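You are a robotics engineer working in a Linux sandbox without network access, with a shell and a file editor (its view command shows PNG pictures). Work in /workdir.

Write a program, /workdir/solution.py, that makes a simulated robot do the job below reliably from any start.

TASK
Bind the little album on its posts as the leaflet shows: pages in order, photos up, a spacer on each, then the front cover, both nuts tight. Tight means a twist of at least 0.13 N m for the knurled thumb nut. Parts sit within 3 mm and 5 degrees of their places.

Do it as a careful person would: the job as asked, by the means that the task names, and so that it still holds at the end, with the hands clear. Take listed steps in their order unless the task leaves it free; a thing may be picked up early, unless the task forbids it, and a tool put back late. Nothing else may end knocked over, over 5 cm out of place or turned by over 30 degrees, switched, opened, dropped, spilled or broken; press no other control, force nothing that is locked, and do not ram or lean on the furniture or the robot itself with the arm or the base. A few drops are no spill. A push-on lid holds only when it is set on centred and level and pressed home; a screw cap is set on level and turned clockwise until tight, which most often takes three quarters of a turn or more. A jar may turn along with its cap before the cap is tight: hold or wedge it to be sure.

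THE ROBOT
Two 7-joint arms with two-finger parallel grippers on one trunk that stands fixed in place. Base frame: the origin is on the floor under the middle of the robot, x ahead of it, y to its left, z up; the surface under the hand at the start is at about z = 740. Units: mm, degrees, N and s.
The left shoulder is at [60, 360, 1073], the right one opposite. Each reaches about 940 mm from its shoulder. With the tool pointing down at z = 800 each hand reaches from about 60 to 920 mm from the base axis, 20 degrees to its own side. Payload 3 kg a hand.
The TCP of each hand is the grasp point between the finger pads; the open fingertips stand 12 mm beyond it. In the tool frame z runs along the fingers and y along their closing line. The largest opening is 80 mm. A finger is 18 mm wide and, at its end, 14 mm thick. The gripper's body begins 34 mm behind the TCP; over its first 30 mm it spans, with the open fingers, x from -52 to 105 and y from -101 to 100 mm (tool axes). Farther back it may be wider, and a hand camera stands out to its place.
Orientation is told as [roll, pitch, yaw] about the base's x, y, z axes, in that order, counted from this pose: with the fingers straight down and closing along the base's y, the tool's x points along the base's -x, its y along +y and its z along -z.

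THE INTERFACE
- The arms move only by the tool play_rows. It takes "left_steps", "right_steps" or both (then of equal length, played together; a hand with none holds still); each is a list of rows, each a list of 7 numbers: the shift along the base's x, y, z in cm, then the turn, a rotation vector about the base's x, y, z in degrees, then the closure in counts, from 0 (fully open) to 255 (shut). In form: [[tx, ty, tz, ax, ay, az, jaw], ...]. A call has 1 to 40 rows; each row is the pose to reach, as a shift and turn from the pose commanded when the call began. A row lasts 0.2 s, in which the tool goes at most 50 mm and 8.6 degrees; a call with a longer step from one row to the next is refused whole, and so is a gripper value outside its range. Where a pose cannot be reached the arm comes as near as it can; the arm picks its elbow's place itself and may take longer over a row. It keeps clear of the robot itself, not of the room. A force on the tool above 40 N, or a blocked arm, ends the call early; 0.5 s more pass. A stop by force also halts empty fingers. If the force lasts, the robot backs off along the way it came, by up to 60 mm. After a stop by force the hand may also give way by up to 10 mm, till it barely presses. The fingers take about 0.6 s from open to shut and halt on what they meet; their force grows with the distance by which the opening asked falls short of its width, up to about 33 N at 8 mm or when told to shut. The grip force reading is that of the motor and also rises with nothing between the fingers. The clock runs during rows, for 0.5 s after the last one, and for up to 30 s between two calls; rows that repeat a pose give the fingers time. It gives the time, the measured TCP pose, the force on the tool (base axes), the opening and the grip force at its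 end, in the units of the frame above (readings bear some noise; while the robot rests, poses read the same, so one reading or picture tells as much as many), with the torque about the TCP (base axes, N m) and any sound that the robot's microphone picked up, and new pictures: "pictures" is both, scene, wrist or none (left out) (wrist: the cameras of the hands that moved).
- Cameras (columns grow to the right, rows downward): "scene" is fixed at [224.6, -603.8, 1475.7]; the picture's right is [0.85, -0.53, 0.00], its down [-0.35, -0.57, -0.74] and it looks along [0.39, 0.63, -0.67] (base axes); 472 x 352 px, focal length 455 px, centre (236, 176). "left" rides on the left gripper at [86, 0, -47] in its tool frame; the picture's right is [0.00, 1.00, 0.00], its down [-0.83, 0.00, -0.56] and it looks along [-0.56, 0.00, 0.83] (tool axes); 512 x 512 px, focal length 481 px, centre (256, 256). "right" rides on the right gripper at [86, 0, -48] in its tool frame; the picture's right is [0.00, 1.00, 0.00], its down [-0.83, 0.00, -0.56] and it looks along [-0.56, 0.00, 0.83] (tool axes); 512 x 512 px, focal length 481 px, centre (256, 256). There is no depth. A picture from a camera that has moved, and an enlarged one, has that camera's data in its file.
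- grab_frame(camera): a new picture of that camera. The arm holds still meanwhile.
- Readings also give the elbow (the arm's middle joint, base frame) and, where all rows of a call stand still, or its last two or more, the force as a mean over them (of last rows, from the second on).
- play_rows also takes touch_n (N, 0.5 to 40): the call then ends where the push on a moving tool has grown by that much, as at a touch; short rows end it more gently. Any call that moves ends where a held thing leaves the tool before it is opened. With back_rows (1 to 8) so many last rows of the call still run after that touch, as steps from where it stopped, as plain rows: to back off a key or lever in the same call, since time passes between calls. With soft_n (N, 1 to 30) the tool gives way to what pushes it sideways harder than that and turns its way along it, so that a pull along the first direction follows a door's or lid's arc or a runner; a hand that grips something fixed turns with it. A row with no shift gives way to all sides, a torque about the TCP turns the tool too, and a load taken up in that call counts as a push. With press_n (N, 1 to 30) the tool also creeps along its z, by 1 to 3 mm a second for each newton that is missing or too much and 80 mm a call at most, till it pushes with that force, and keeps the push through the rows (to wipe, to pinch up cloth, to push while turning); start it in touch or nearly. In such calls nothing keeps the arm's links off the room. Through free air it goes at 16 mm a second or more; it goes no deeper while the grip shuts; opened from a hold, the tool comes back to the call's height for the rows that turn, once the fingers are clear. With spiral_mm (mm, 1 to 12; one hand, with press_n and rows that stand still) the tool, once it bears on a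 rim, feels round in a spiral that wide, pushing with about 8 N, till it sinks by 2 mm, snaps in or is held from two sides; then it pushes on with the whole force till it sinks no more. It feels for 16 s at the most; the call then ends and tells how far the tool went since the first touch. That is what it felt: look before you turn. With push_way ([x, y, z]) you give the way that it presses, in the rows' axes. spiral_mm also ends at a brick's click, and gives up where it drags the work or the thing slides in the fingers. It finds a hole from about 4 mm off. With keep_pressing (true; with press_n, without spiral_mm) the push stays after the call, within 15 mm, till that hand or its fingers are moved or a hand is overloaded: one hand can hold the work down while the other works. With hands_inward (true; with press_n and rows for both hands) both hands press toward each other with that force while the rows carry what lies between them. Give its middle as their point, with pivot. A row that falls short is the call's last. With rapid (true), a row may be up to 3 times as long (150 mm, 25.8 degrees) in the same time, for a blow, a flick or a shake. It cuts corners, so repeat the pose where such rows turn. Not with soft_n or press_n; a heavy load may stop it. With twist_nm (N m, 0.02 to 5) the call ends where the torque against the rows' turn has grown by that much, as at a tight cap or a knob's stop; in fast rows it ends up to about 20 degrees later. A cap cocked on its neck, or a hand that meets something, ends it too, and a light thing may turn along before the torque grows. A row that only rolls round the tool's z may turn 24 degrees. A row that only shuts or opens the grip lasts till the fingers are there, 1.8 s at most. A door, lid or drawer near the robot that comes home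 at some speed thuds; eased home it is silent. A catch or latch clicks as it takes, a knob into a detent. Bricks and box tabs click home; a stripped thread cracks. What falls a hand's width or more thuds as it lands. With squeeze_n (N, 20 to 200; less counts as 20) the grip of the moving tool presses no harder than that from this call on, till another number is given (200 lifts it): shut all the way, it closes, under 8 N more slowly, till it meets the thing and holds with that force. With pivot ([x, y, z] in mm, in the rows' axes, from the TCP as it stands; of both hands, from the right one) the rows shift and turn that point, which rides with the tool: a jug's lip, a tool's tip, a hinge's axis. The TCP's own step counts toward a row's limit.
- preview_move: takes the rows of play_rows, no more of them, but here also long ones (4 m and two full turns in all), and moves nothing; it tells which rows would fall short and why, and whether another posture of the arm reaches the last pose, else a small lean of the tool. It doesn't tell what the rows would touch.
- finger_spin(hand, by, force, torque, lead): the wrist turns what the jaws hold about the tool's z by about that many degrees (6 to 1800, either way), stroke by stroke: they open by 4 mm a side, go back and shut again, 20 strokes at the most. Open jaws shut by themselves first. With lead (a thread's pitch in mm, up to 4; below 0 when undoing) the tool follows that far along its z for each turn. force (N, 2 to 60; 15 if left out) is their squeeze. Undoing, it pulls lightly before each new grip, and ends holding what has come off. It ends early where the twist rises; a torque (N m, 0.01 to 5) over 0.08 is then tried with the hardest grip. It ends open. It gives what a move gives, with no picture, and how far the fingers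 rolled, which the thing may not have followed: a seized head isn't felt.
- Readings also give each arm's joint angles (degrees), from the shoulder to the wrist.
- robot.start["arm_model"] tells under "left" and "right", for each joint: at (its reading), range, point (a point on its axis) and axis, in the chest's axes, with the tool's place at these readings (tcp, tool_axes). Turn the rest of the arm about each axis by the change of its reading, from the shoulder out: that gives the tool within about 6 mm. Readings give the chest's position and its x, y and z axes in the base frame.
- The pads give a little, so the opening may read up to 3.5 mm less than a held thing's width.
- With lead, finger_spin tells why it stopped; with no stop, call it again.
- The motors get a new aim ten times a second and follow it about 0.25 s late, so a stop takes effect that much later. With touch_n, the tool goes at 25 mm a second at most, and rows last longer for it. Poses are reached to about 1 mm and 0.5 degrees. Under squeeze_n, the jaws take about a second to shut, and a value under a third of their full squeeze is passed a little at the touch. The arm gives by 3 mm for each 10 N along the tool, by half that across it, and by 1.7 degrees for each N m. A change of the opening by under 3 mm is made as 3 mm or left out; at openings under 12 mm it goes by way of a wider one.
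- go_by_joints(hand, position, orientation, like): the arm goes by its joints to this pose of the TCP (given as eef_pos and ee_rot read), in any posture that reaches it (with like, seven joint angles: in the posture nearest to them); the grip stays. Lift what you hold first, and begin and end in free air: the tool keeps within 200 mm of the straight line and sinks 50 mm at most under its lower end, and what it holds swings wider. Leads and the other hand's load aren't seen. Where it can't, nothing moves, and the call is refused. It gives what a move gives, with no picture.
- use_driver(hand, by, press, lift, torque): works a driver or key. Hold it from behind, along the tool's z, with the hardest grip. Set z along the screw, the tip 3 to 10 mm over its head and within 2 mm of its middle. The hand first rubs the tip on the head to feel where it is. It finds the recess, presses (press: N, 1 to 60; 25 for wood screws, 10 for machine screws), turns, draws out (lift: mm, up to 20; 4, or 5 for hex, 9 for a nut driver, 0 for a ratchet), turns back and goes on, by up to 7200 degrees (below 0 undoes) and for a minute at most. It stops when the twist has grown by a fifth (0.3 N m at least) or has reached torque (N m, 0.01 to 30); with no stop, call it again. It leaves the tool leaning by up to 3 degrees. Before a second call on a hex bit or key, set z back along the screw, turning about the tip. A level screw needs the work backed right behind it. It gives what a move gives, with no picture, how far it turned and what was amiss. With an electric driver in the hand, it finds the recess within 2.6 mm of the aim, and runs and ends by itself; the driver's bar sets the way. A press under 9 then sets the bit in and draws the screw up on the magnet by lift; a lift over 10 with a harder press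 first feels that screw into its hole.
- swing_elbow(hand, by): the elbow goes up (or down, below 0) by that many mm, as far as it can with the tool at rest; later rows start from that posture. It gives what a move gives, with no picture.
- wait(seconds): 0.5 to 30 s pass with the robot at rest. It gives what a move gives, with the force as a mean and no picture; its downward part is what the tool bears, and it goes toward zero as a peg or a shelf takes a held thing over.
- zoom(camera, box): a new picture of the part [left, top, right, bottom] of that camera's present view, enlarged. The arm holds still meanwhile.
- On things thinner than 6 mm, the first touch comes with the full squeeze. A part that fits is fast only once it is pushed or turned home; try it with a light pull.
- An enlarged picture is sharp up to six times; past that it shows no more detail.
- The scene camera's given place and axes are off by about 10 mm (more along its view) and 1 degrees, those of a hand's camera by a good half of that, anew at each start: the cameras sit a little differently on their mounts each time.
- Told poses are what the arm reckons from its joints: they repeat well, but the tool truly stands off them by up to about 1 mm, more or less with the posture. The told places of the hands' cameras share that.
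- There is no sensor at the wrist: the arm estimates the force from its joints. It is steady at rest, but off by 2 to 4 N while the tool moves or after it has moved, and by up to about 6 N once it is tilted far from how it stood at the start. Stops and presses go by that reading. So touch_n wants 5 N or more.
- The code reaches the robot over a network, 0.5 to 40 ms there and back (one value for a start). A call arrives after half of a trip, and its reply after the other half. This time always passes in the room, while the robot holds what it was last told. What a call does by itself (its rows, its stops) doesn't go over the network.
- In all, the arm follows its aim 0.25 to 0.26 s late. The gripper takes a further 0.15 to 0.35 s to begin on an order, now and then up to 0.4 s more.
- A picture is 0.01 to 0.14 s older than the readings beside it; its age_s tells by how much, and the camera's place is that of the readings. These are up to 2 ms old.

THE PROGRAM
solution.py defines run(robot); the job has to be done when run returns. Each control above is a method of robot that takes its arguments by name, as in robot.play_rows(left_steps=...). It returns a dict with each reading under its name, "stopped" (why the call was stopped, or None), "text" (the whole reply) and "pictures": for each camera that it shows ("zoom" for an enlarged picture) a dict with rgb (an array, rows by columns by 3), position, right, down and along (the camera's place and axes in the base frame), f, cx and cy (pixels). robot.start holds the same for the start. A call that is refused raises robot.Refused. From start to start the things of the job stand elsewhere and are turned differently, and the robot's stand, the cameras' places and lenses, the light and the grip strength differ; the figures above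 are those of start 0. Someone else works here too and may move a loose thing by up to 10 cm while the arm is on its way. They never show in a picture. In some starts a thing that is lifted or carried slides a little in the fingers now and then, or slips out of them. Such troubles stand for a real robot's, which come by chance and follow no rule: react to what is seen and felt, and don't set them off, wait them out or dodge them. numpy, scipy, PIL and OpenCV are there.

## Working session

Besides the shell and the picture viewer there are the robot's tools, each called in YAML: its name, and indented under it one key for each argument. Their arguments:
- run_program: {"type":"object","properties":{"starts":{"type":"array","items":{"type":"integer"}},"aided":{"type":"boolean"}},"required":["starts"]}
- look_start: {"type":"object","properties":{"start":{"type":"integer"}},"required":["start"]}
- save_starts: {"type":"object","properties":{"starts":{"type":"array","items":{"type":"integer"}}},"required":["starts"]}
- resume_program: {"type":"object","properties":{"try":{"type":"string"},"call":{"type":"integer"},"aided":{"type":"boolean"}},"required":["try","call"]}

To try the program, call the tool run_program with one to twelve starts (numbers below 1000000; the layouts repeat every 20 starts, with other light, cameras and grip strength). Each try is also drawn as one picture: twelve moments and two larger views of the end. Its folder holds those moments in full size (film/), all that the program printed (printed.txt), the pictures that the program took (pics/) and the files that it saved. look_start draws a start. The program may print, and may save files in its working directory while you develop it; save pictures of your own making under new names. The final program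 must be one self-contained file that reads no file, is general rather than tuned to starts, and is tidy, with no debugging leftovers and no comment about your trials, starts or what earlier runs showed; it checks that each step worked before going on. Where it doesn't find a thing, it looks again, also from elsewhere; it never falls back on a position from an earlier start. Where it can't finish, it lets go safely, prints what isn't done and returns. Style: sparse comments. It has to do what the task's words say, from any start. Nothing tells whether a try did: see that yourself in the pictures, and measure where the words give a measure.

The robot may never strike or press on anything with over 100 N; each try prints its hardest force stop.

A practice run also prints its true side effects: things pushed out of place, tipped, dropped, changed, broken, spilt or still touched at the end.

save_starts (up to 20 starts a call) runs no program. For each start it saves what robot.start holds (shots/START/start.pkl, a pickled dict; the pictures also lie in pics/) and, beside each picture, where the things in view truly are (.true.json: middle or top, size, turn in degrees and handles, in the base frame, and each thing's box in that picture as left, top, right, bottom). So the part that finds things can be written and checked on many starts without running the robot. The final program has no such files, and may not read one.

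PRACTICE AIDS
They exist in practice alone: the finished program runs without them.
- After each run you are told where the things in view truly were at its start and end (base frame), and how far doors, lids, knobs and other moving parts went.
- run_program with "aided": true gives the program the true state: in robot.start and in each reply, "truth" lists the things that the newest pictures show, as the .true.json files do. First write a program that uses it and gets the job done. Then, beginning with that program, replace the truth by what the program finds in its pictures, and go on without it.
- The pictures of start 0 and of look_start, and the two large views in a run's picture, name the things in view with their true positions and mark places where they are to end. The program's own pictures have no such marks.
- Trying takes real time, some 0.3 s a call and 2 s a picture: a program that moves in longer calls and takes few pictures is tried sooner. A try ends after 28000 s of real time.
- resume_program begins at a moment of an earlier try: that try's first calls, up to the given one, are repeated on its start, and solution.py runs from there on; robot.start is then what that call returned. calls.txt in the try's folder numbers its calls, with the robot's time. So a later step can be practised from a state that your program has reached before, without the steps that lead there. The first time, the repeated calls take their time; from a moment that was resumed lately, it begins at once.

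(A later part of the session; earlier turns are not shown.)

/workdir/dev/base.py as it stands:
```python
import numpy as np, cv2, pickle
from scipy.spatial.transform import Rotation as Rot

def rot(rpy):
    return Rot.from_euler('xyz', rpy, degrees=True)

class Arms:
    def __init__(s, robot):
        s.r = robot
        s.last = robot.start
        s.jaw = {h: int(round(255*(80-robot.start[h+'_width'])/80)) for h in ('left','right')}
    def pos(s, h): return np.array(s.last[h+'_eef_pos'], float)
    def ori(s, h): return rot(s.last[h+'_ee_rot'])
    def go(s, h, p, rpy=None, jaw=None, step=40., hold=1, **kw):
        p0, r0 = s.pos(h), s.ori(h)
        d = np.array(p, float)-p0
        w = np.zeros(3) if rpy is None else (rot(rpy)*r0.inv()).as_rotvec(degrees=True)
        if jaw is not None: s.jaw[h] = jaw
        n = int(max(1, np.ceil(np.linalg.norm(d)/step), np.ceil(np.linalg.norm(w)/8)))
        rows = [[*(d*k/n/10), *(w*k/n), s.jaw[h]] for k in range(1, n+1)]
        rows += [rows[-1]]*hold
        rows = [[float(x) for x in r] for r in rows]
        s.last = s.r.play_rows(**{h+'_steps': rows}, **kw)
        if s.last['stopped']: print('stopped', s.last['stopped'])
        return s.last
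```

run_program:
  starts: [0]
  aided: true

```text
start 0: the program ran to its end; ended at 15 s after 12 calls; force stops 0; side effects: none; picture: runs/003_start0/film.png
truly, at the start (base frame, mm): red album page middle [645.0, -180.0, 767.0], turned -90.0 degrees; spacer strip middle [705.0, 355.0, 766.0], turned 0.0 degrees; yellow album page middle [535.0, 240.0, 767.0], turned -90.0 degrees; spacer strip middle [705.0, 410.0, 766.0], turned 0.0 degrees; green album page middle [755.0, 240.0, 767.0], turned -90.0 degrees; spacer strip middle [705.0, -295.0, 766.0], turned 0.0 degrees; teal album page middle [535.0, -180.0, 767.0], turned -90.0 degrees; spacer strip middle [705.0, -350.0, 766.0], turned 0.0 degrees; pink album page middle [645.0, 240.0, 767.0], turned -90.0 degrees; spacer strip middle [515.0, 30.0, 766.0], turned -90.0 degrees; front cover middle [755.0, -180.0, 766.0], turned -90.0 degrees; knurled thumb nut middle [574.0, 81.0, 759.0], turned -144.0 degrees; knurled thumb nut middle [580.0, -5.0, 759.0], turned -90.0 degrees; back cover middle [685.0, 30.0, 792.0], turned -90.0 degrees; grey project board middle [645.0, 30.0, 755.0], turned -90.0 degrees; red twine middle [762.0, 512.0, 745.0]
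truly, at the end (base frame, mm): red album page middle [645.0, -180.0, 767.0], turned -90.0 degrees; spacer strip middle [705.0, 355.0, 766.0], turned 0.0 degrees; yellow album page middle [535.0, 240.0, 767.0], turned -90.0 degrees; spacer strip middle [705.0, 410.0, 766.0], turned 0.0 degrees; green album page middle [755.0, 240.0, 767.0], turned -90.0 degrees; spacer strip middle [705.0, -295.0, 766.0], turned 0.0 degrees; teal album page middle [535.0, -180.0, 767.0], turned -90.0 degrees; spacer strip middle [705.0, -350.0, 766.0], turned 0.0 degrees; pink album page middle [645.0, 240.0, 767.0], turned -90.0 degrees; spacer strip middle [515.0, 30.0, 766.0], turned -90.0 degrees; front cover middle [755.0, -180.0, 766.0], turned -90.0 degrees; knurled thumb nut middle [574.0, 81.0, 759.0], turned -144.0 degrees; knurled thumb nut middle [580.0, -5.0, 759.0], turned -90.0 degrees; back cover middle [685.0, 30.0, 792.0], turned -90.0 degrees; grey project board middle [645.0, 30.0, 755.0], turned -90.0 degrees; album leaflet middle [979.0, 56.0, 873.0], turned -83.0 degrees
148.0, 58.0, 7.0], 'yaw': -90.0, 'tilt': 0, 'foot_top_z': [764.0, 771.0]}, {'name': 'spacer strip', 'centre': [705.0, -350.0, 766.0], 'size': [148.0, 18.0, 4.0], 'yaw': 0.0, 'tilt': 0, 'foot_top_z': [764.0, 768.0]}, {'name': 'pink album page', 'centre': [645.0, 240.0, 767.0], 'size': [148.0, 58.0, 7.0], 'yaw': -90.0, 'tilt': 0, 'foot_top_z': [764.0, 771.0]}, {'name': 'spacer strip', 'centre': [515.0, 30.0, 766.0], 'size': [148.0, 18.0, 4.0], 'yaw': -90.0, 'tilt': 0, 'foot_top_z': [764.0, 768.0]}, {'name': 'front cover', 'centre': [755.0, -180.0, 766.0], 'size': [148.0, 58.0, 4.0], 'yaw': -90.0, 'tilt': 0, 'foot_top_z': [764.0, 768.0]}, {'name': 'knurled thumb nut', 'centre': [574.0, 81.0, 759.0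], 'size': [18.0, 18.0, 11.0], 'yaw': -144.0, 'tilt': 0, 'foot_top_z': [754.0, 765.0]}, {'name': 'knurled thumb nut', 'centre': [580.0, -5.0, 759.0], 'size': [18.0, 18.0, 11.0], 'yaw': -90.0, 'tilt': 0, 'foot_top_z': [754.0, 765.0]}, {'name': 'back cover', 'centre': [685.0, 30.0, 792.0], 'size': [148.0, 58.0, 52.0], 'yaw': -90.0, 'tilt': 0, 'foot_top_z': [766.0, 818.0]}, {'name': 'grey project board', 'centre': [645.0, 30.0, 755.0], 'size': [840.0, 330.0, 30.0], 'yaw': -90.0, 'tilt': 0, 'foot_top_z': [740.0, 769.0]}, {'name': 'album leaflet', 'centre': [979.0, 56.0, 873.0], 'size': [420.0, 193.0, 265.0], 'yaw': -83.0, 'tilt': 0, 'foot_top_z': [740.0, 1005.0]}]
2.00 times; it has an f, cx and cy of its own
dict_keys(['stopped', 'text', '2.00 times; it has an f, cx and cy of its own', 'truth', 'pictures']) {'position': array([ 617.4,   30. , 1087.2]), 'right': array([-6.0e-04,  1.0e+00, -1.1e-03]), 'down': array([0.51  , 0.0011, 0.8602]), 'along': array([ 0.8602, -0.    , -0.51  ]), 'f': 961.3, 'cx': 512.0, 'cy': 512.0, 'age_s': 0.037, 'rgb': (512, 512, 3)}
t: 14.9
left_eef_pos: [450.0, 399.8, 1049.7]
left_ee_rot: [0.0, 0.0, 0.0]
left_ft_force: [1.6, -0.6, -0.1]
left_torque: [0.04, 0.13, 0.12]
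left_width: 80.0
left_grip_force: 0.1
left_joint angles: [1.1, -26.2, -6.6, 148.4, -3.5, 57.6, -3.1]
left_elbow: [-6.1, 371.0, 1393.1]
right_eef_pos: [685.5, -69.1, 860.3]
right_ee_rot: [0.1, 0.0, 90.1]
right_ft_force: [-1.1, -2.9, -2.6]
right_torque: [0.41, -0.19, -0.1]
right_width: 80.0
right_grip_force: 0.0
right_joint angles: [2.8, 42.7, 26.5, 92.6, -23.1, 50.3, -51.9]
right_elbow: [327.0, -310.2, 1255.0]
right joints allow a turn about the tool's z of: [210.0, -170.0]
chest position: [-0.2, -0.1, 1073.2]
chest axes: [[1.0, 0.0001, 0.0], [-0.0001, 1.0, 0.0], [0.0, 0.0, 1.0]]
```

```bash
cd /workdir; ls runs/003_start0 runs/003_start0/*/; cat runs/003_start0/calls.txt
```

```text
runs/003_start0:
calls.txt
film
film.png
pics
printed.txt
solution.py

runs/003_start0/film/:
00_0s.png
01_0s.png
02_6s.png
03_6s.png
04_6s.png
05_6s.png
06_12s.png
07_12s.png
08_12s.png
09_12s.png
10_15s.png
11_15s.png

runs/003_start0/pics/:
000_left.json
000_left.png
000_right.json
000_right.png
000_scene.json
000_scene.png
002_right.json
002_right.png
003_zoom.json
003_zoom.png
004_zoom.json
004_zoom.png
005_zoom.json
005_zoom.png
006_zoom.json
006_zoom.png
007_right.json
007_right.png
009_right.json
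009_right.png
010_right.json
010_right.png
011_right.json
011_right.png
012_right.json
012_right.png
014_right.json
014_right.png
1 1.9 s play_rows
2 4.2 s play_rows
3 4.2 s zoom
4 4.2 s zoom
5 4.2 s zoom
6 4.3 s zoom
7 6.0 s play_rows
8 7.1 s play_rows
9 8.2 s play_rows
10 10.1 s play_rows
11 11.8 s play_rows
12 14.9 s play_rows
```

View /workdir/runs/003_start0/film.png

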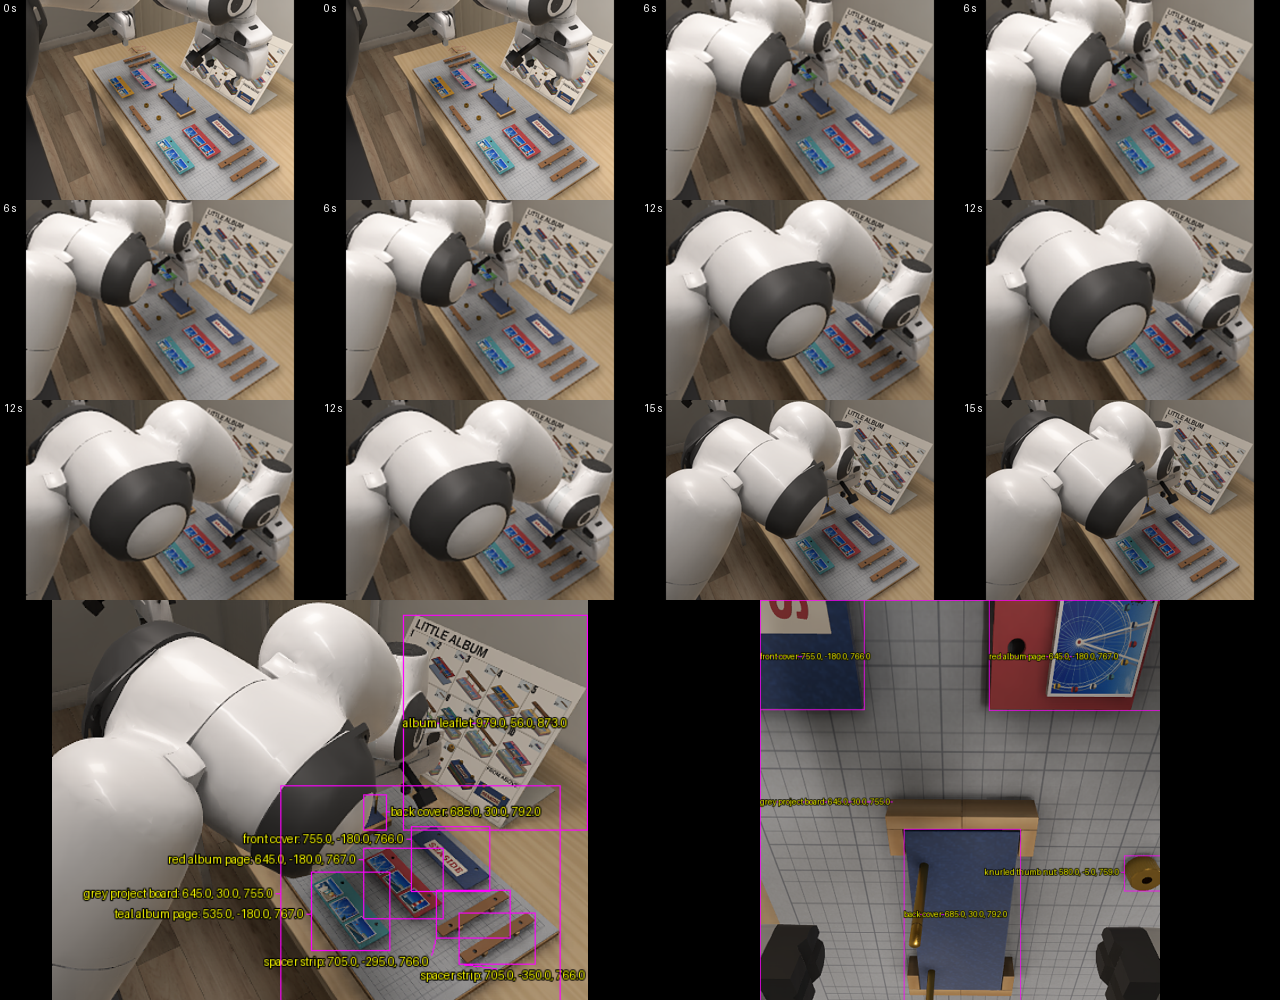

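```bash
cd /workdir; python3 -c "
from PIL import Image
d='runs/003_start0/pics/'
W=Image.new('RGB',(1024,1024))
for i in range(4): W.paste(Image.open(d+f'00{3+i}_zoom.png'),(512*(i%2),512*(i//2)))
W.rotate(180).resize((1536,1536),Image.LANCZOS).save('/tmp/a.png')
W=Image.new('RGB',(1536,1024))
for i,n in enumerate(['007','009','010','011','012','014']): W.paste(Image.open(d+f'{n}_right.png'),(512*(i%3),512*(i//3)))
W.save('/tmp/b.png')
"
```

```text
(no output)
```

View /tmp/a.png

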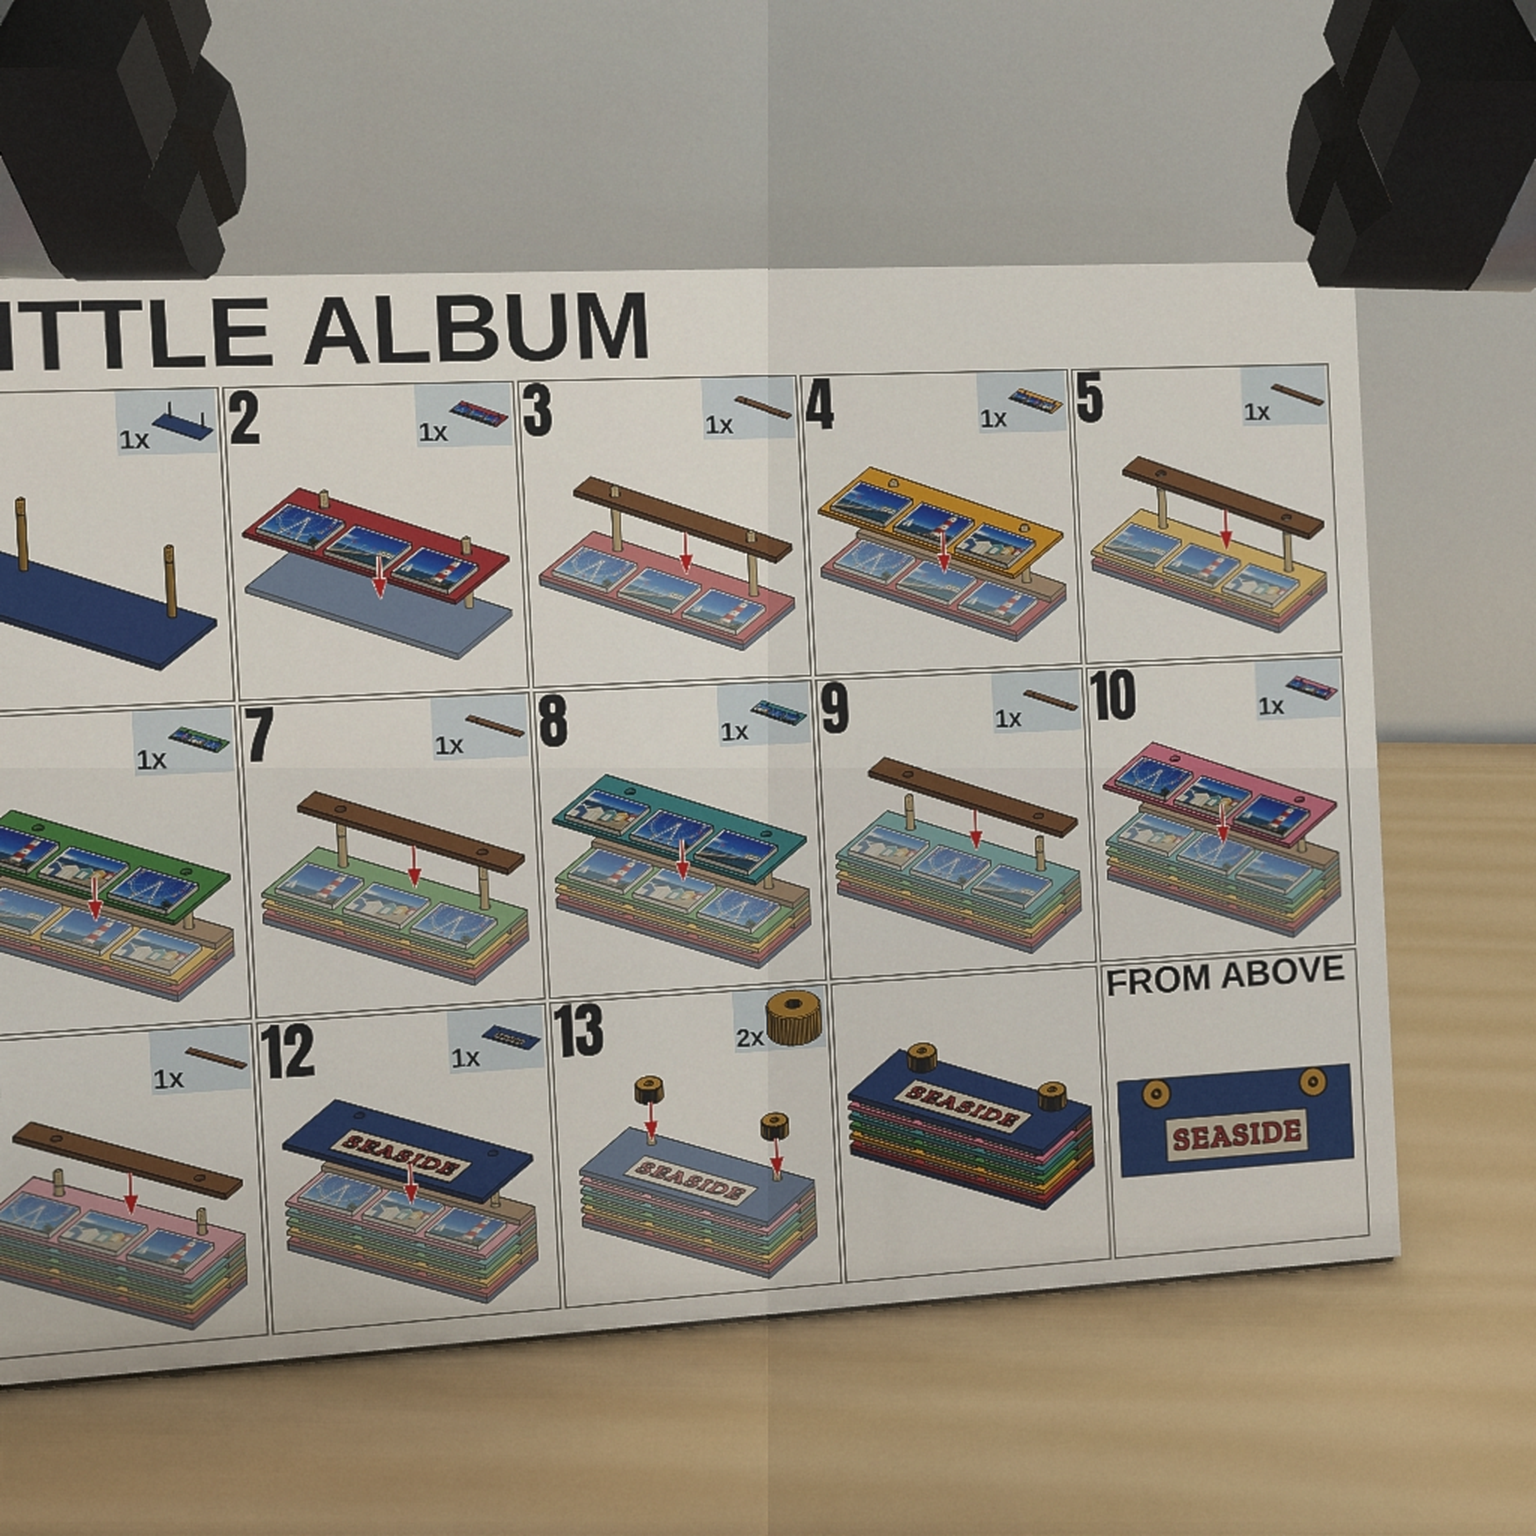

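View /tmp/b.png

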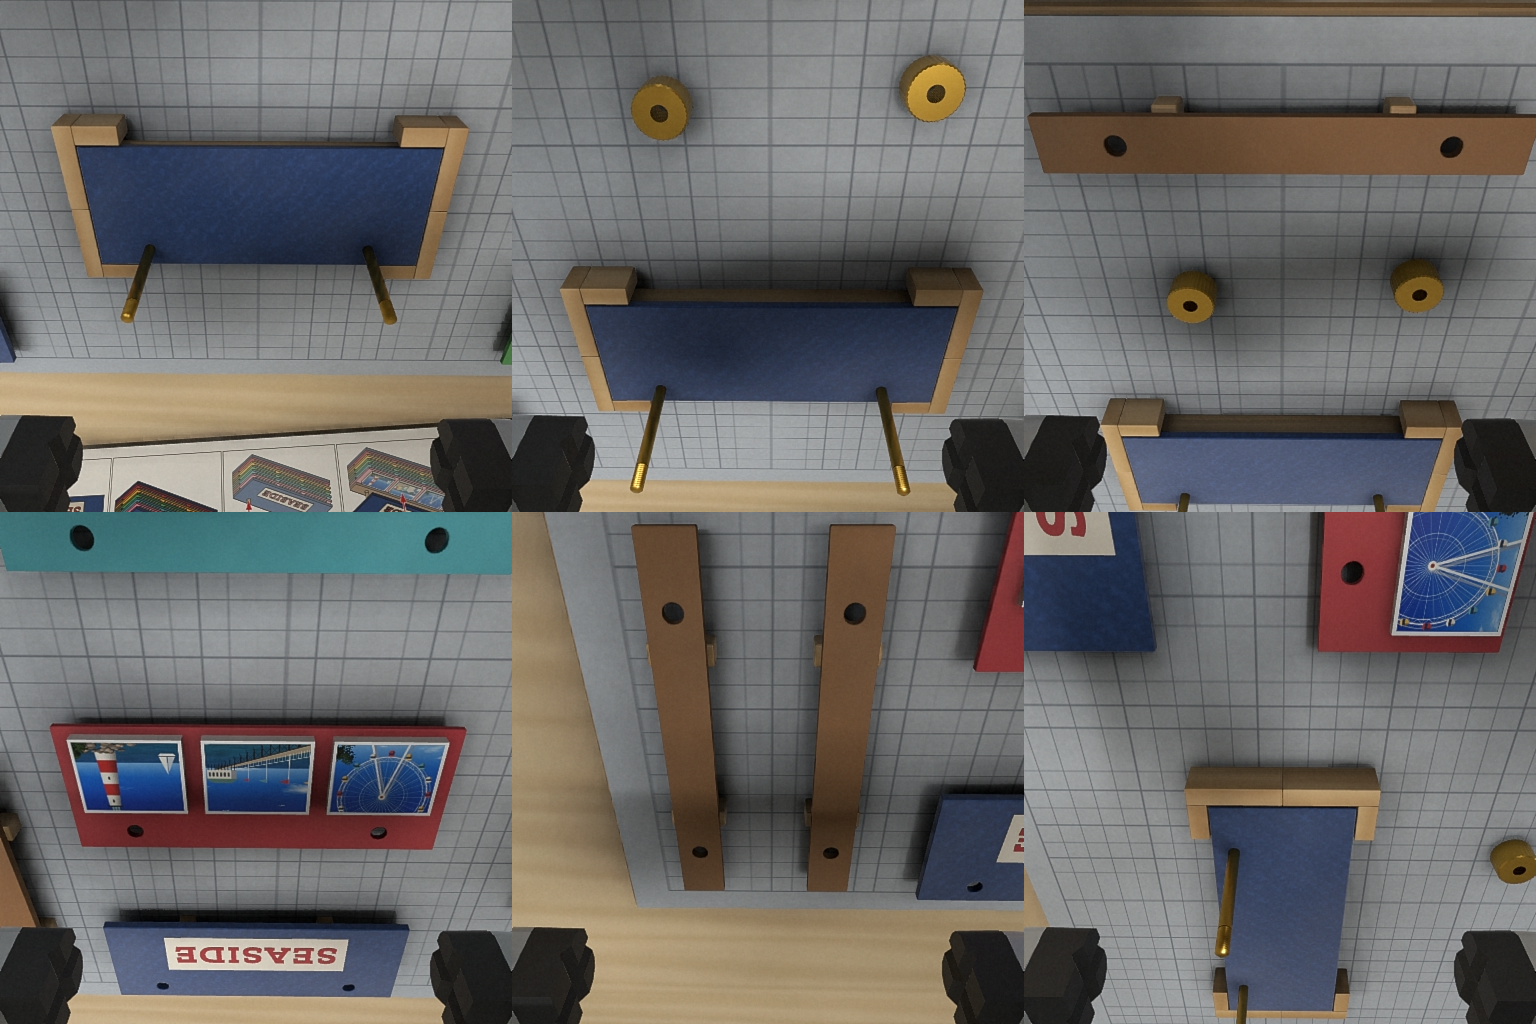

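```bash
cd /workdir; cat dev/base.py > solution.py; cat >> solution.py <<'EOF'

def run(robot):
    a = Arms(robot)
    T = {}
    for t in robot.start['truth']:
        T.setdefault(t['name'], t)
    b = np.array(T['back cover']['centre'])
    def pv(h, p, rpy):
        d = np.array(p, float)-a.pos(h); w = (rot(rpy)*a.ori(h).inv()).as_rotvec(degrees=True)
        r = robot.preview_move(**{h+'_steps': [[*map(float,d/10), *map(float,w), 0]]})
        print(h, p, rpy, r['text'], [k for k in r])
    pv('left', [855,100,769], [0,0,-90])
    pv('left', [855,100,769], [0,0,90])
    pv('left', [745,100,769], [0,0,90])
    pv('right', [855,-380,769], [0,0,90])
    pv('right', [855,-380,769], [0,0,-90])
    pv('right', [805,-125,820], [0,0,0])
    a.go('left', [450, 400, 1050], [0,0,0])
    # low side view of the parts
    r = a.go('right', [b[0]-130, b[1], 850], [0,-35,0], pictures='wrist')
    robot.zoom(camera='right', box=[128,128,384,384])
    r = a.go('right', [b[0]-130, b[1]-210, 850], [0,-35,0], pictures='wrist')
    r = a.go('right', [b[0]-50, b[1]-350, 850], [0,-35,0], pictures='wrist')
    r = a.go('right', [b[0]-50, b[1]-350, 900], [0,0,0])
    r = a.go('right', [b[0]-20, b[1]-45, 900], [0,0,0])
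    r = a.go('right', [b[0]-20, b[1]-45, 845], [0,0,0], pictures='wrist')
    r = robot.zoom(camera='right', box=[192,300,320,428])
    r = a.go('right', [b[0]-20, b[1]-45, 845], [0,0,0], jaw=255, hold=4, pictures='wrist')
    print(r['text'])
    r = a.go('right', [b[0]-150, b[1]-105, 900], [0,0,0])
    a.go('left', [b[0]-180, b[1]+200, 900], [-50,0,-90], pictures='wrist')
    robot.grab_frame(camera='scene')
EOF
```

```text
(no output)
```

run_program:
  starts: [1]
  aided: true

```text
start 1: the program ran to its end; ended at 17 s after 19 calls; force stops 0; side effects: none; picture: runs/004_start1/film.png
truly, at the start (base frame, mm): red album page middle [745.0, -380.0, 767.0], turned -90.0 degrees; spacer strip middle [805.0, 155.0, 766.0], turned 0.0 degrees; yellow album page middle [635.0, 40.0, 767.0], turned -90.0 degrees; spacer strip middle [805.0, 210.0, 766.0], turned 0.0 degrees; green album page middle [855.0, 40.0, 767.0], turned -90.0 degrees; spacer strip middle [805.0, -495.0, 766.0], turned 0.0 degrees; teal album page middle [635.0, -380.0, 767.0], turned -90.0 degrees; spacer strip middle [805.0, -550.0, 766.0], turned 0.0 degrees; pink album page middle [745.0, 40.0, 767.0], turned -90.0 degrees; spacer strip middle [615.0, -170.0, 766.0], turned -90.0 degrees; front cover middle [855.0, -380.0, 766.0], turned -90.0 degrees; knurled thumb nut middle [665.0, -123.0, 759.0], turned 16.0 degrees; knurled thumb nut middle [680.0, -205.0, 759.0], turned -90.0 degrees; grey project board middle [745.0, -170.0, 755.0], turned -90.0 degrees; back cover middle [785.0, -170.0, 792.0], turned -90.0 degrees
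truly, at the end (base frame, mm): red album page middle [745.0, -380.0, 767.0], turned -90.0 degrees; spacer strip middle [805.0, 155.0, 766.0], turned 0.0 degrees; yellow album page middle [635.0, 40.0, 767.0], turned -90.0 degrees; spacer strip middle [805.0, 210.0, 766.0], turned 0.0 degrees; green album page middle [855.0, 40.0, 767.0], turned -90.0 degrees; spacer strip middle [805.0, -495.0, 766.0], turned 0.0 degrees; teal album page middle [635.0, -380.0, 767.0], turned -90.0 degrees; spacer strip middle [805.0, -550.0, 766.0], turned 0.0 degrees; pink album page middle [745.0, 40.0, 767.0], turned -90.0 degrees; spacer strip middle [615.0, -170.0, 766.0], turned -90.0 degrees; front cover middle [855.0, -380.0, 766.0], turned -90.0 degrees; knurled thumb nut middle [680.0, -205.0, 759.0], turned -90.0 degrees; grey project board middle [745.0, -170.0, 755.0], turned -90.0 degrees; red twine middle [862.0, 312.0, 745.0]; album leaflet middle [1078.0, -222.0, 873.0], turned -100.0 degrees
left [855, 100, 769] [0, 0, -90] left hand would fall short: row 1 (row 1: the arm is stretched; short by 44.0 mm and 7.0 degrees; no clear posture reaches the last pose from here) ['stopped', 'text', 'left hand would fall short', 'truth', 'pictures']
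left [855, 100, 769] [0, 0, 90] left hand would fall short: row 1 (row 1: the arm is stretched; short by 44.0 mm and 7.0 degrees; no clear posture reaches the last pose from here) ['stopped', 'text', 'left hand would fall short', 'truth', 'pictures']
left [745, 100, 769] [0, 0, 90] every row is in reach ['stopped', 'text', 'every row is in reach', 'truth', 'pictures']
right [855, -380, 769] [0, 0, 90] every row is in reach ['stopped', 'text', 'every row is in reach', 'truth', 'pictures']
right [855, -380, 769] [0, 0, -90] every row is in reach ['stopped', 'text', 'every row is in reach', 'truth', 'pictures']
right [805, -125, 820] [0, 0, 0] every row is in reach ['stopped', 'text', 'every row is in reach', 'truth', 'pictures']
t: 12.6
left_eef_pos: [450.2, 399.5, 1050.0]
left_ee_rot: [0.0, 0.0, 0.0]
left_ft_force: [-0.7, -0.9, -0.5]
left_torque: [0.06, -0.28, -0.02]
left_width: 80.0
left_grip_force: 0.1
left_joint angles: [13.9, -27.4, -18.9, 148.2, -10.1, 58.3, 2.4]
left_elbow: [-7.1, 404.2, 1389.1]
right_eef_pos: [731.6, -497.9, 853.8]
right_ee_rot: [-0.4, -31.4, 0.1]
right_ft_force: [1.1, 1.2, 0.2]
right_torque: [-0.41, 0.12, -0.07]
right_width: 0.0
right_grip_force: 29.5
right_joint angles: [-0.5, 50.1, -27.4, 82.2, -120.2, -31.7, 119.5]
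right_elbow: [348.8, -400.0, 1219.1]
right hand out of reach, approached as far as the arm can: row 1 (row 1: joint 6, 7 at its end (1 is at the shoulder); short by 30.0 mm and 4.0 degrees)
right joints allow a turn about the tool's z of: [0.0, -360.0]
chest position: [-0.1, -0.0, 1073.1]
chest axes: [[1.0, 0.0, 0.0], [0.0, 1.0, 0.0], [0.0, 0.0, 1.0]]
```

```bash
cd /workdir; cat > dev/mont.py <<'EOF'
import sys, glob
from PIL import Image, ImageDraw
def mont(files, out, cols=3, size=512):
    rows=(len(files)+cols-1)//cols
    W=Image.new('RGB',(size*cols,size*rows))
    for i,f in enumerate(files):
        im=Image.open(f).convert('RGB'); k=size/max(im.size); im=im.resize((int(im.width*k),int(im.height*k)),Image.LANCZOS)
        ImageDraw.Draw(im).text((4,4),f.split('/')[-1],fill=(255,255,0))
        W.paste(im,(size*(i%cols),size*(i//cols)))
    W.save(out)
if __name__=='__main__':
    mont(sys.argv[4:], sys.argv[1], int(sys.argv[2]), int(sys.argv[3]))
EOF
python3 dev/mont.py /tmp/a.png 3 512 $(ls runs/004_start1/pics/*.png | grep -v /000_); cat runs/004_start1/calls.txt
```

```text
1 0.0 s preview_move
2 0.1 s preview_move
3 0.1 s preview_move
4 0.1 s preview_move
5 0.1 s preview_move
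6 0.2 s preview_move
7 2.7 s play_rows
8 5.0 s play_rows
9 5.1 s zoom
10 7.1 s play_rows
11 8.9 s play_rows
12 9.7 s play_rows
13 10.6 s play_rows
14 11.3 s play_rows
15 11.3 s zoom
16 12.6 s play_rows
17 13.3 s play_rows
18 16.8 s play_rows
19 16.8 s grab_frame
```

View /tmp/a.png

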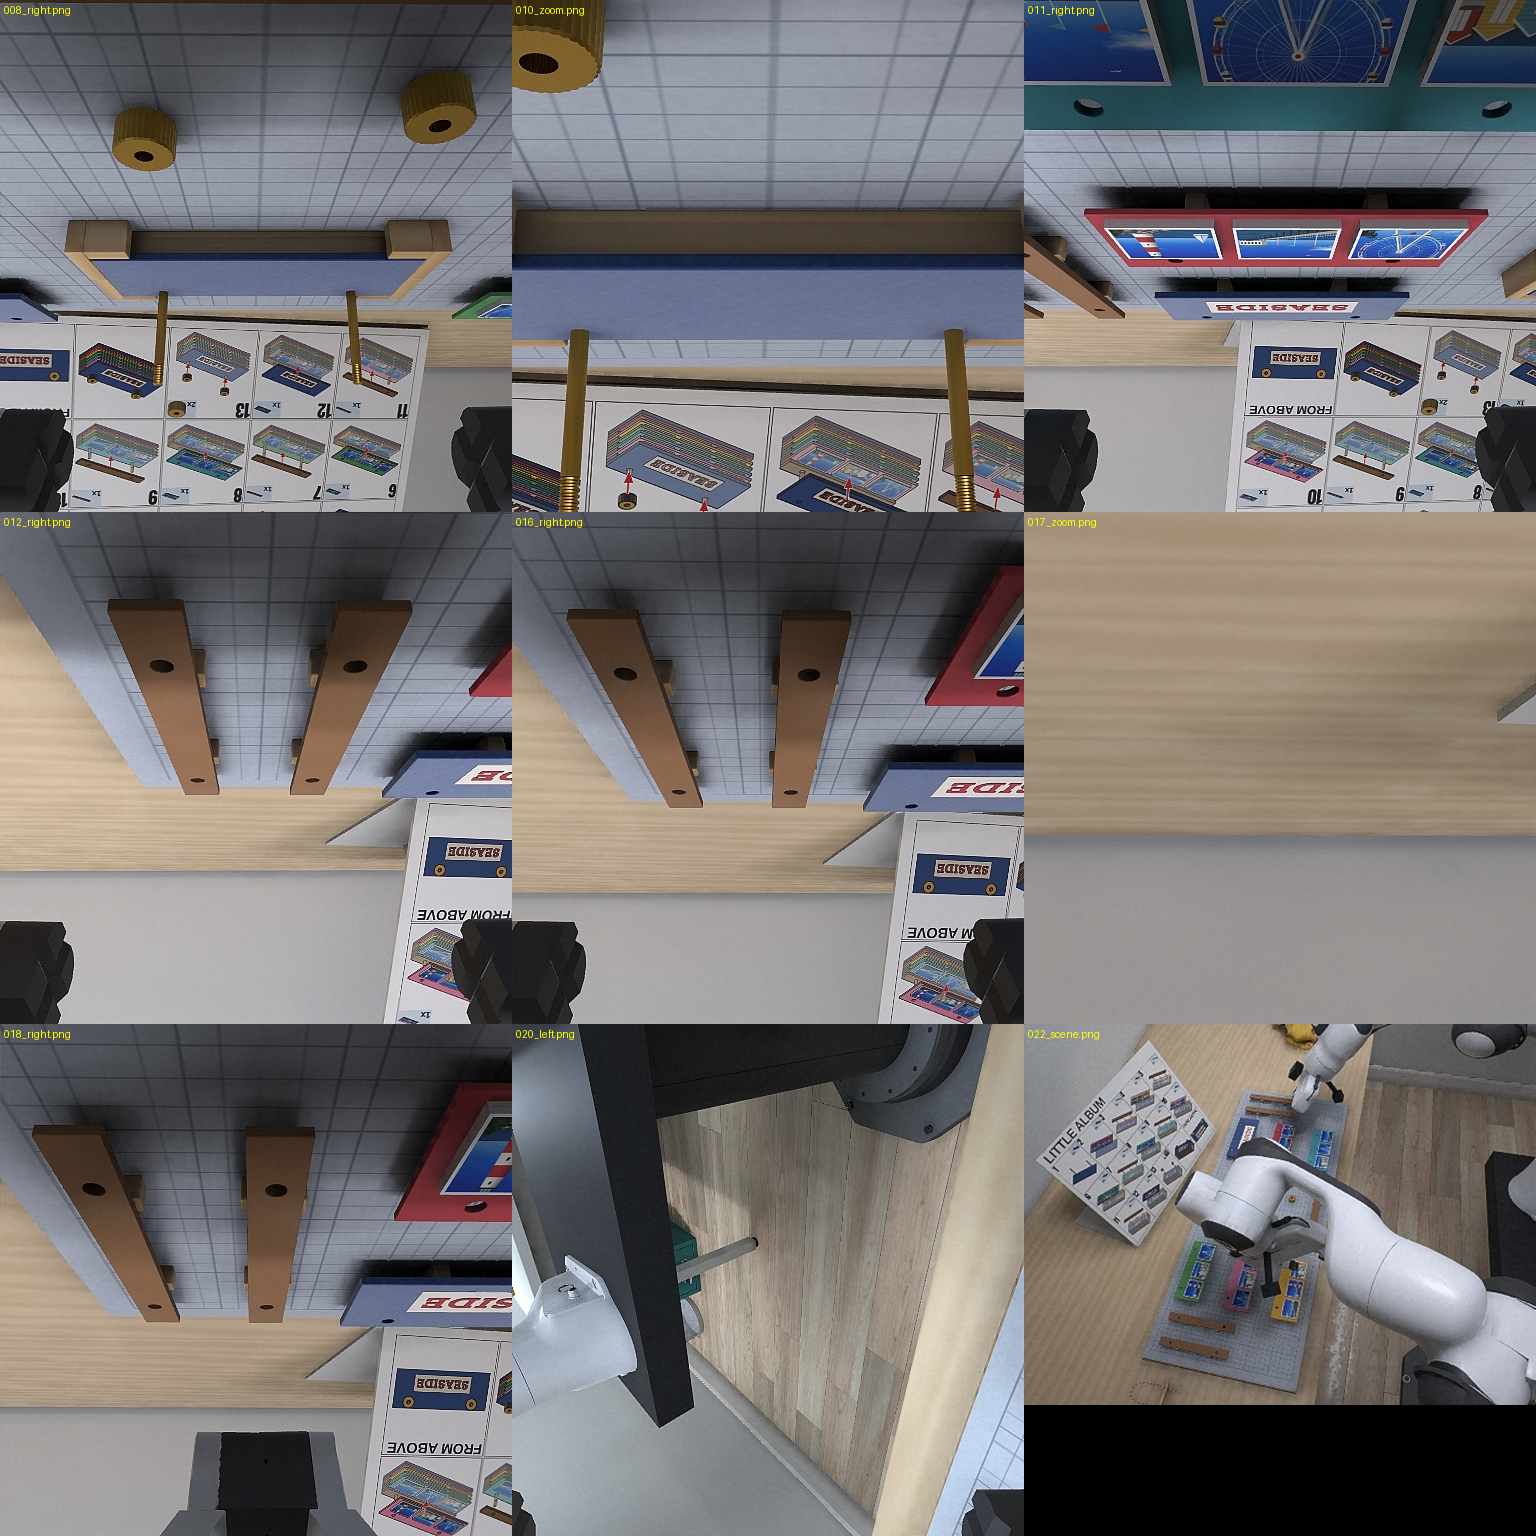

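```bash
cd /workdir; cat >> dev/base.py <<'EOF'

def save(name, r):
    pickle.dump({k: v for k, v in r.items()}, open(name+'.pkl', 'wb'))
def brief(r, h):
    return f"t={r['t']} p={r[h+'_eef_pos']} r={r[h+'_ee_rot']} F={r[h+'_ft_force']} T={r[h+'_torque']} w={r[h+'_width']} g={r[h+'_grip_force']} q={r[h+'_joint angles']} st={r['stopped']}"
EOF
cat dev/base.py > solution.py; cat >> solution.py <<'EOF'

def run(robot):
    a = Arms(robot)
    T = {}
    for t in robot.start['truth']:
        T.setdefault(t['name'], t)
    b = np.array(T['back cover']['centre'])
    a.go('left', [450, 450, 1050], [0,0,0])
    k = 0
    red = b+[-40,-210,0]
    for p, o in [([10,0,900],[0,0,0]),([50,30,950],[0,0,0]),([0,-30,870],[0,0,0]),([0,10,900],[0,0,90]),([0,0,850],[0,0,90]),([0,40,950],[0,0,90]),([0,0,900],[0,0,0]),([0,-10,900],[0,0,-90]),([0,-40,950],[0,0,-90]),([60,0,920],[0,25,0])]:
        r = a.go('right', [red[0]+p[0], red[1]+p[1], p[2]], o, pictures='wrist', hold=2)
        print(brief(r,'right')); save(f'c{k}', r); k += 1
    # fingers seen by the other hand
    r = a.go('right', [560, -60, 900], [0,0,0])
    r = a.go('left', [560, 200, 960], [0,0,-90])
    r = a.go('left', [560, 170, 960], [-35,0,-90][:0]+list((Rot.from_euler('x',-35,degrees=True)*rot([0,0,-90])).as_euler('xyz',degrees=True)), pictures='wrist')
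    print(brief(r,'left')); save('f0', r)
    r = a.go('right', [560, -60, 900], [0,0,90]); r = robot.grab_frame(camera='left'); save('f1', r)
    a.go('left', [450, 450, 1050], [0,0,0])
    r = a.go('right', [b[0]+20, b[1]-48, 900], [0,0,0])
    r = a.go('right', [b[0]+15, b[1]-48, 845], [0,0,0], pictures='wrist'); save('p0', r)
    r = robot.zoom(camera='right', box=[206,310,306,410]); save('p1', r)
    r = a.go('right', [b[0]+15, b[1]-48, 900], [0,0,0], jaw=255)
EOF
```

```text
(no output)
```

run_program:
  starts: [2]
  aided: true

```text
start 2: the program ran to its end; ended at 44 s after 21 calls; force stops 0; side effects: none; picture: runs/005_start2/film.png
truly, at the start (base frame, mm): red album page middle [595.0, -280.0, 767.0], turned -90.0 degrees; spacer strip middle [655.0, 255.0, 766.0], turned 0.0 degrees; yellow album page middle [485.0, 140.0, 767.0], turned -90.0 degrees; spacer strip middle [655.0, 310.0, 766.0], turned 0.0 degrees; green album page middle [705.0, 140.0, 767.0], turned -90.0 degrees; spacer strip middle [655.0, -395.0, 766.0], turned 0.0 degrees; teal album page middle [485.0, -280.0, 767.0], turned -90.0 degrees; spacer strip middle [655.0, -450.0, 766.0], turned 0.0 degrees; pink album page middle [595.0, 140.0, 767.0], turned -90.0 degrees; spacer strip middle [465.0, -70.0, 766.0], turned -90.0 degrees; front cover middle [705.0, -280.0, 766.0], turned -90.0 degrees; knurled thumb nut middle [546.0, -25.0, 759.0], turned 76.0 degrees; knurled thumb nut middle [530.0, -105.0, 759.0], turned -90.0 degrees; back cover middle [635.0, -70.0, 792.0], turned -90.0 degrees; album leaflet middle [894.0, -70.0, 873.0], turned -90.0 degrees; grey project board middle [595.0, -70.0, 755.0], turned -90.0 degrees
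truly, at the end (base frame, mm): red album page middle [595.0, -280.0, 767.0], turned -90.0 degrees; spacer strip middle [655.0, 255.0, 766.0], turned 0.0 degrees; yellow album page middle [485.0, 140.0, 767.0], turned -90.0 degrees; spacer strip middle [655.0, 310.0, 766.0], turned 0.0 degrees; green album page middle [705.0, 140.0, 767.0], turned -90.0 degrees; spacer strip middle [655.0, -395.0, 766.0], turned 0.0 degrees; teal album page middle [485.0, -280.0, 767.0], turned -90.0 degrees; spacer strip middle [655.0, -450.0, 766.0], turned 0.0 degrees; pink album page middle [595.0, 140.0, 767.0], turned -90.0 degrees; spacer strip middle [465.0, -70.0, 766.0], turned -90.0 degrees; front cover middle [705.0, -280.0, 766.0], turned -90.0 degrees; knurled thumb nut middle [546.0, -25.0, 759.0], turned 76.0 degrees; knurled thumb nut middle [530.0, -105.0, 759.0], turned -90.0 degrees; back cover middle [635.0, -70.0, 792.0], turned -90.0 degrees; grey project board middle [595.0, -70.0, 755.0], turned -90.0 degrees; album leaflet middle [894.0, -70.0, 873.0], turned -90.0 degrees
t=5.0 p=[605.1, -279.9, 900.0] r=[0.0, -0.1, 0.0] F=[0.4, -1.6, -0.3] T=[0.24, 0.05, 0.04] w=80.0 g=0.0 q=[4.9, 14.8, 3.4, 127.1, -1.4, 38.1, 9.3] st=None
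t=6.3 p=[644.2, -250.6, 950.0] r=[0.0, -0.1, 0.0] F=[0.8, -0.6, -0.5] T=[-0.11, 0.04, 0.12] w=80.0 g=0.0 q=[6.5, 16.0, 4.2, 116.2, -1.6, 47.7, 11.7] st=None
t=7.9 p=[595.4, -309.7, 870.3] r=[0.0, -0.1, 0.0] F=[-0.3, -1.4, 0.0] T=[0.23, -0.12, 0.0] w=80.0 g=0.0 q=[2.9, 16.6, 2.4, 130.1, -1.2, 33.3, 6.3] st=None
t=11.2 p=[595.4, -269.8, 900.3] r=[-0.1, 0.4, 89.8] F=[1.4, 0.0, -1.0] T=[0.03, 0.07, -0.03] w=80.0 g=0.0 q=[-6.7, 14.2, 16.2, 128.6, -7.0, 37.8, -75.2] st=None
t=12.5 p=[594.7, -279.7, 849.7] r=[0.1, 0.0, 90.3] F=[1.6, -0.1, 0.6] T=[0.14, 0.15, -0.03] w=80.0 g=0.0 q=[-6.7, 20.3, 14.6, 129.0, -9.6, 31.7, -75.0] st=None
t=14.0 p=[594.8, -240.5, 950.1] r=[-0.1, 0.0, 89.8] F=[2.0, 0.6, 0.4] T=[-0.3, 0.2, 0.07] w=80.0 g=0.0 q=[-5.6, 9.6, 18.4, 126.2, -4.3, 44.7, -74.1] st=None
t=17.4 p=[595.4, -279.9, 899.4] r=[0.3, 0.0, 0.0] F=[-0.2, 2.1, 0.2] T=[-0.27, -0.05, -0.09] w=80.0 g=0.1 q=[1.4, 13.7, 7.0, 129.0, -2.3, 37.5, 10.1] st=None
t=20.7 p=[594.4, -289.7, 899.8] r=[-0.4, -0.1, -89.9] F=[2.4, 0.3, 1.6] T=[-0.12, 0.17, 0.03] w=80.0 g=0.0 q=[12.0, 13.3, -4.5, 129.1, 1.6, 37.9, 96.3] st=None
t=22.0 p=[595.4, -319.9, 950.9] r=[0.2, -0.1, -89.9] F=[1.5, 1.8, -0.2] T=[-0.26, 0.23, -0.06] w=80.0 g=0.1 q=[10.2, 7.3, -6.0, 128.6, 0.9, 43.9, 93.5] st=None
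t=25.3 p=[655.3, -280.4, 919.5] r=[0.1, 25.0, -0.1] F=[0.9, -1.3, 0.3] T=[0.04, -0.03, -0.01] w=80.0 g=0.1 q=[2.2, 33.6, 5.5, 90.6, 0.2, 80.6, 7.4] st=None
t=32.3 p=[560.5, 170.0, 959.9] r=[0.3, -35.1, -90.2] F=[-0.5, -1.0, 0.7] T=[0.29, 0.01, -0.13] w=80.0 g=0.0 q=[16.9, 5.7, -3.5, 132.2, 51.7, 46.0, -115.0] st=None
```

```bash
cd /workdir; ls runs/005_start2 runs/005_start2/pics| head -80; python3 dev/mont.py /tmp/a.png 4 440 $(ls runs/005_start2/pics/*.png | grep -v /000_)
```

```text
runs/005_start2:
c0.pkl
c1.pkl
c2.pkl
c3.pkl
c4.pkl
c5.pkl
c6.pkl
c7.pkl
c8.pkl
c9.pkl
calls.txt
f0.pkl
f1.pkl
film
film.png
p0.pkl
p1.pkl
pics
printed.txt
solution.py

runs/005_start2/pics:
000_left.json
000_left.png
000_right.json
000_right.png
000_scene.json
000_scene.png
002_right.json
002_right.png
004_right.json
004_right.png
005_right.json
005_right.png
006_right.json
006_right.png
008_right.json
008_right.png
009_right.json
009_right.png
010_right.json
010_right.png
012_right.json
012_right.png
013_right.json
013_right.png
014_right.json
014_right.png
019_left.json
019_left.png
021_left.json
021_left.png
025_right.json
025_right.png
026_zoom.json
026_zoom.png
```

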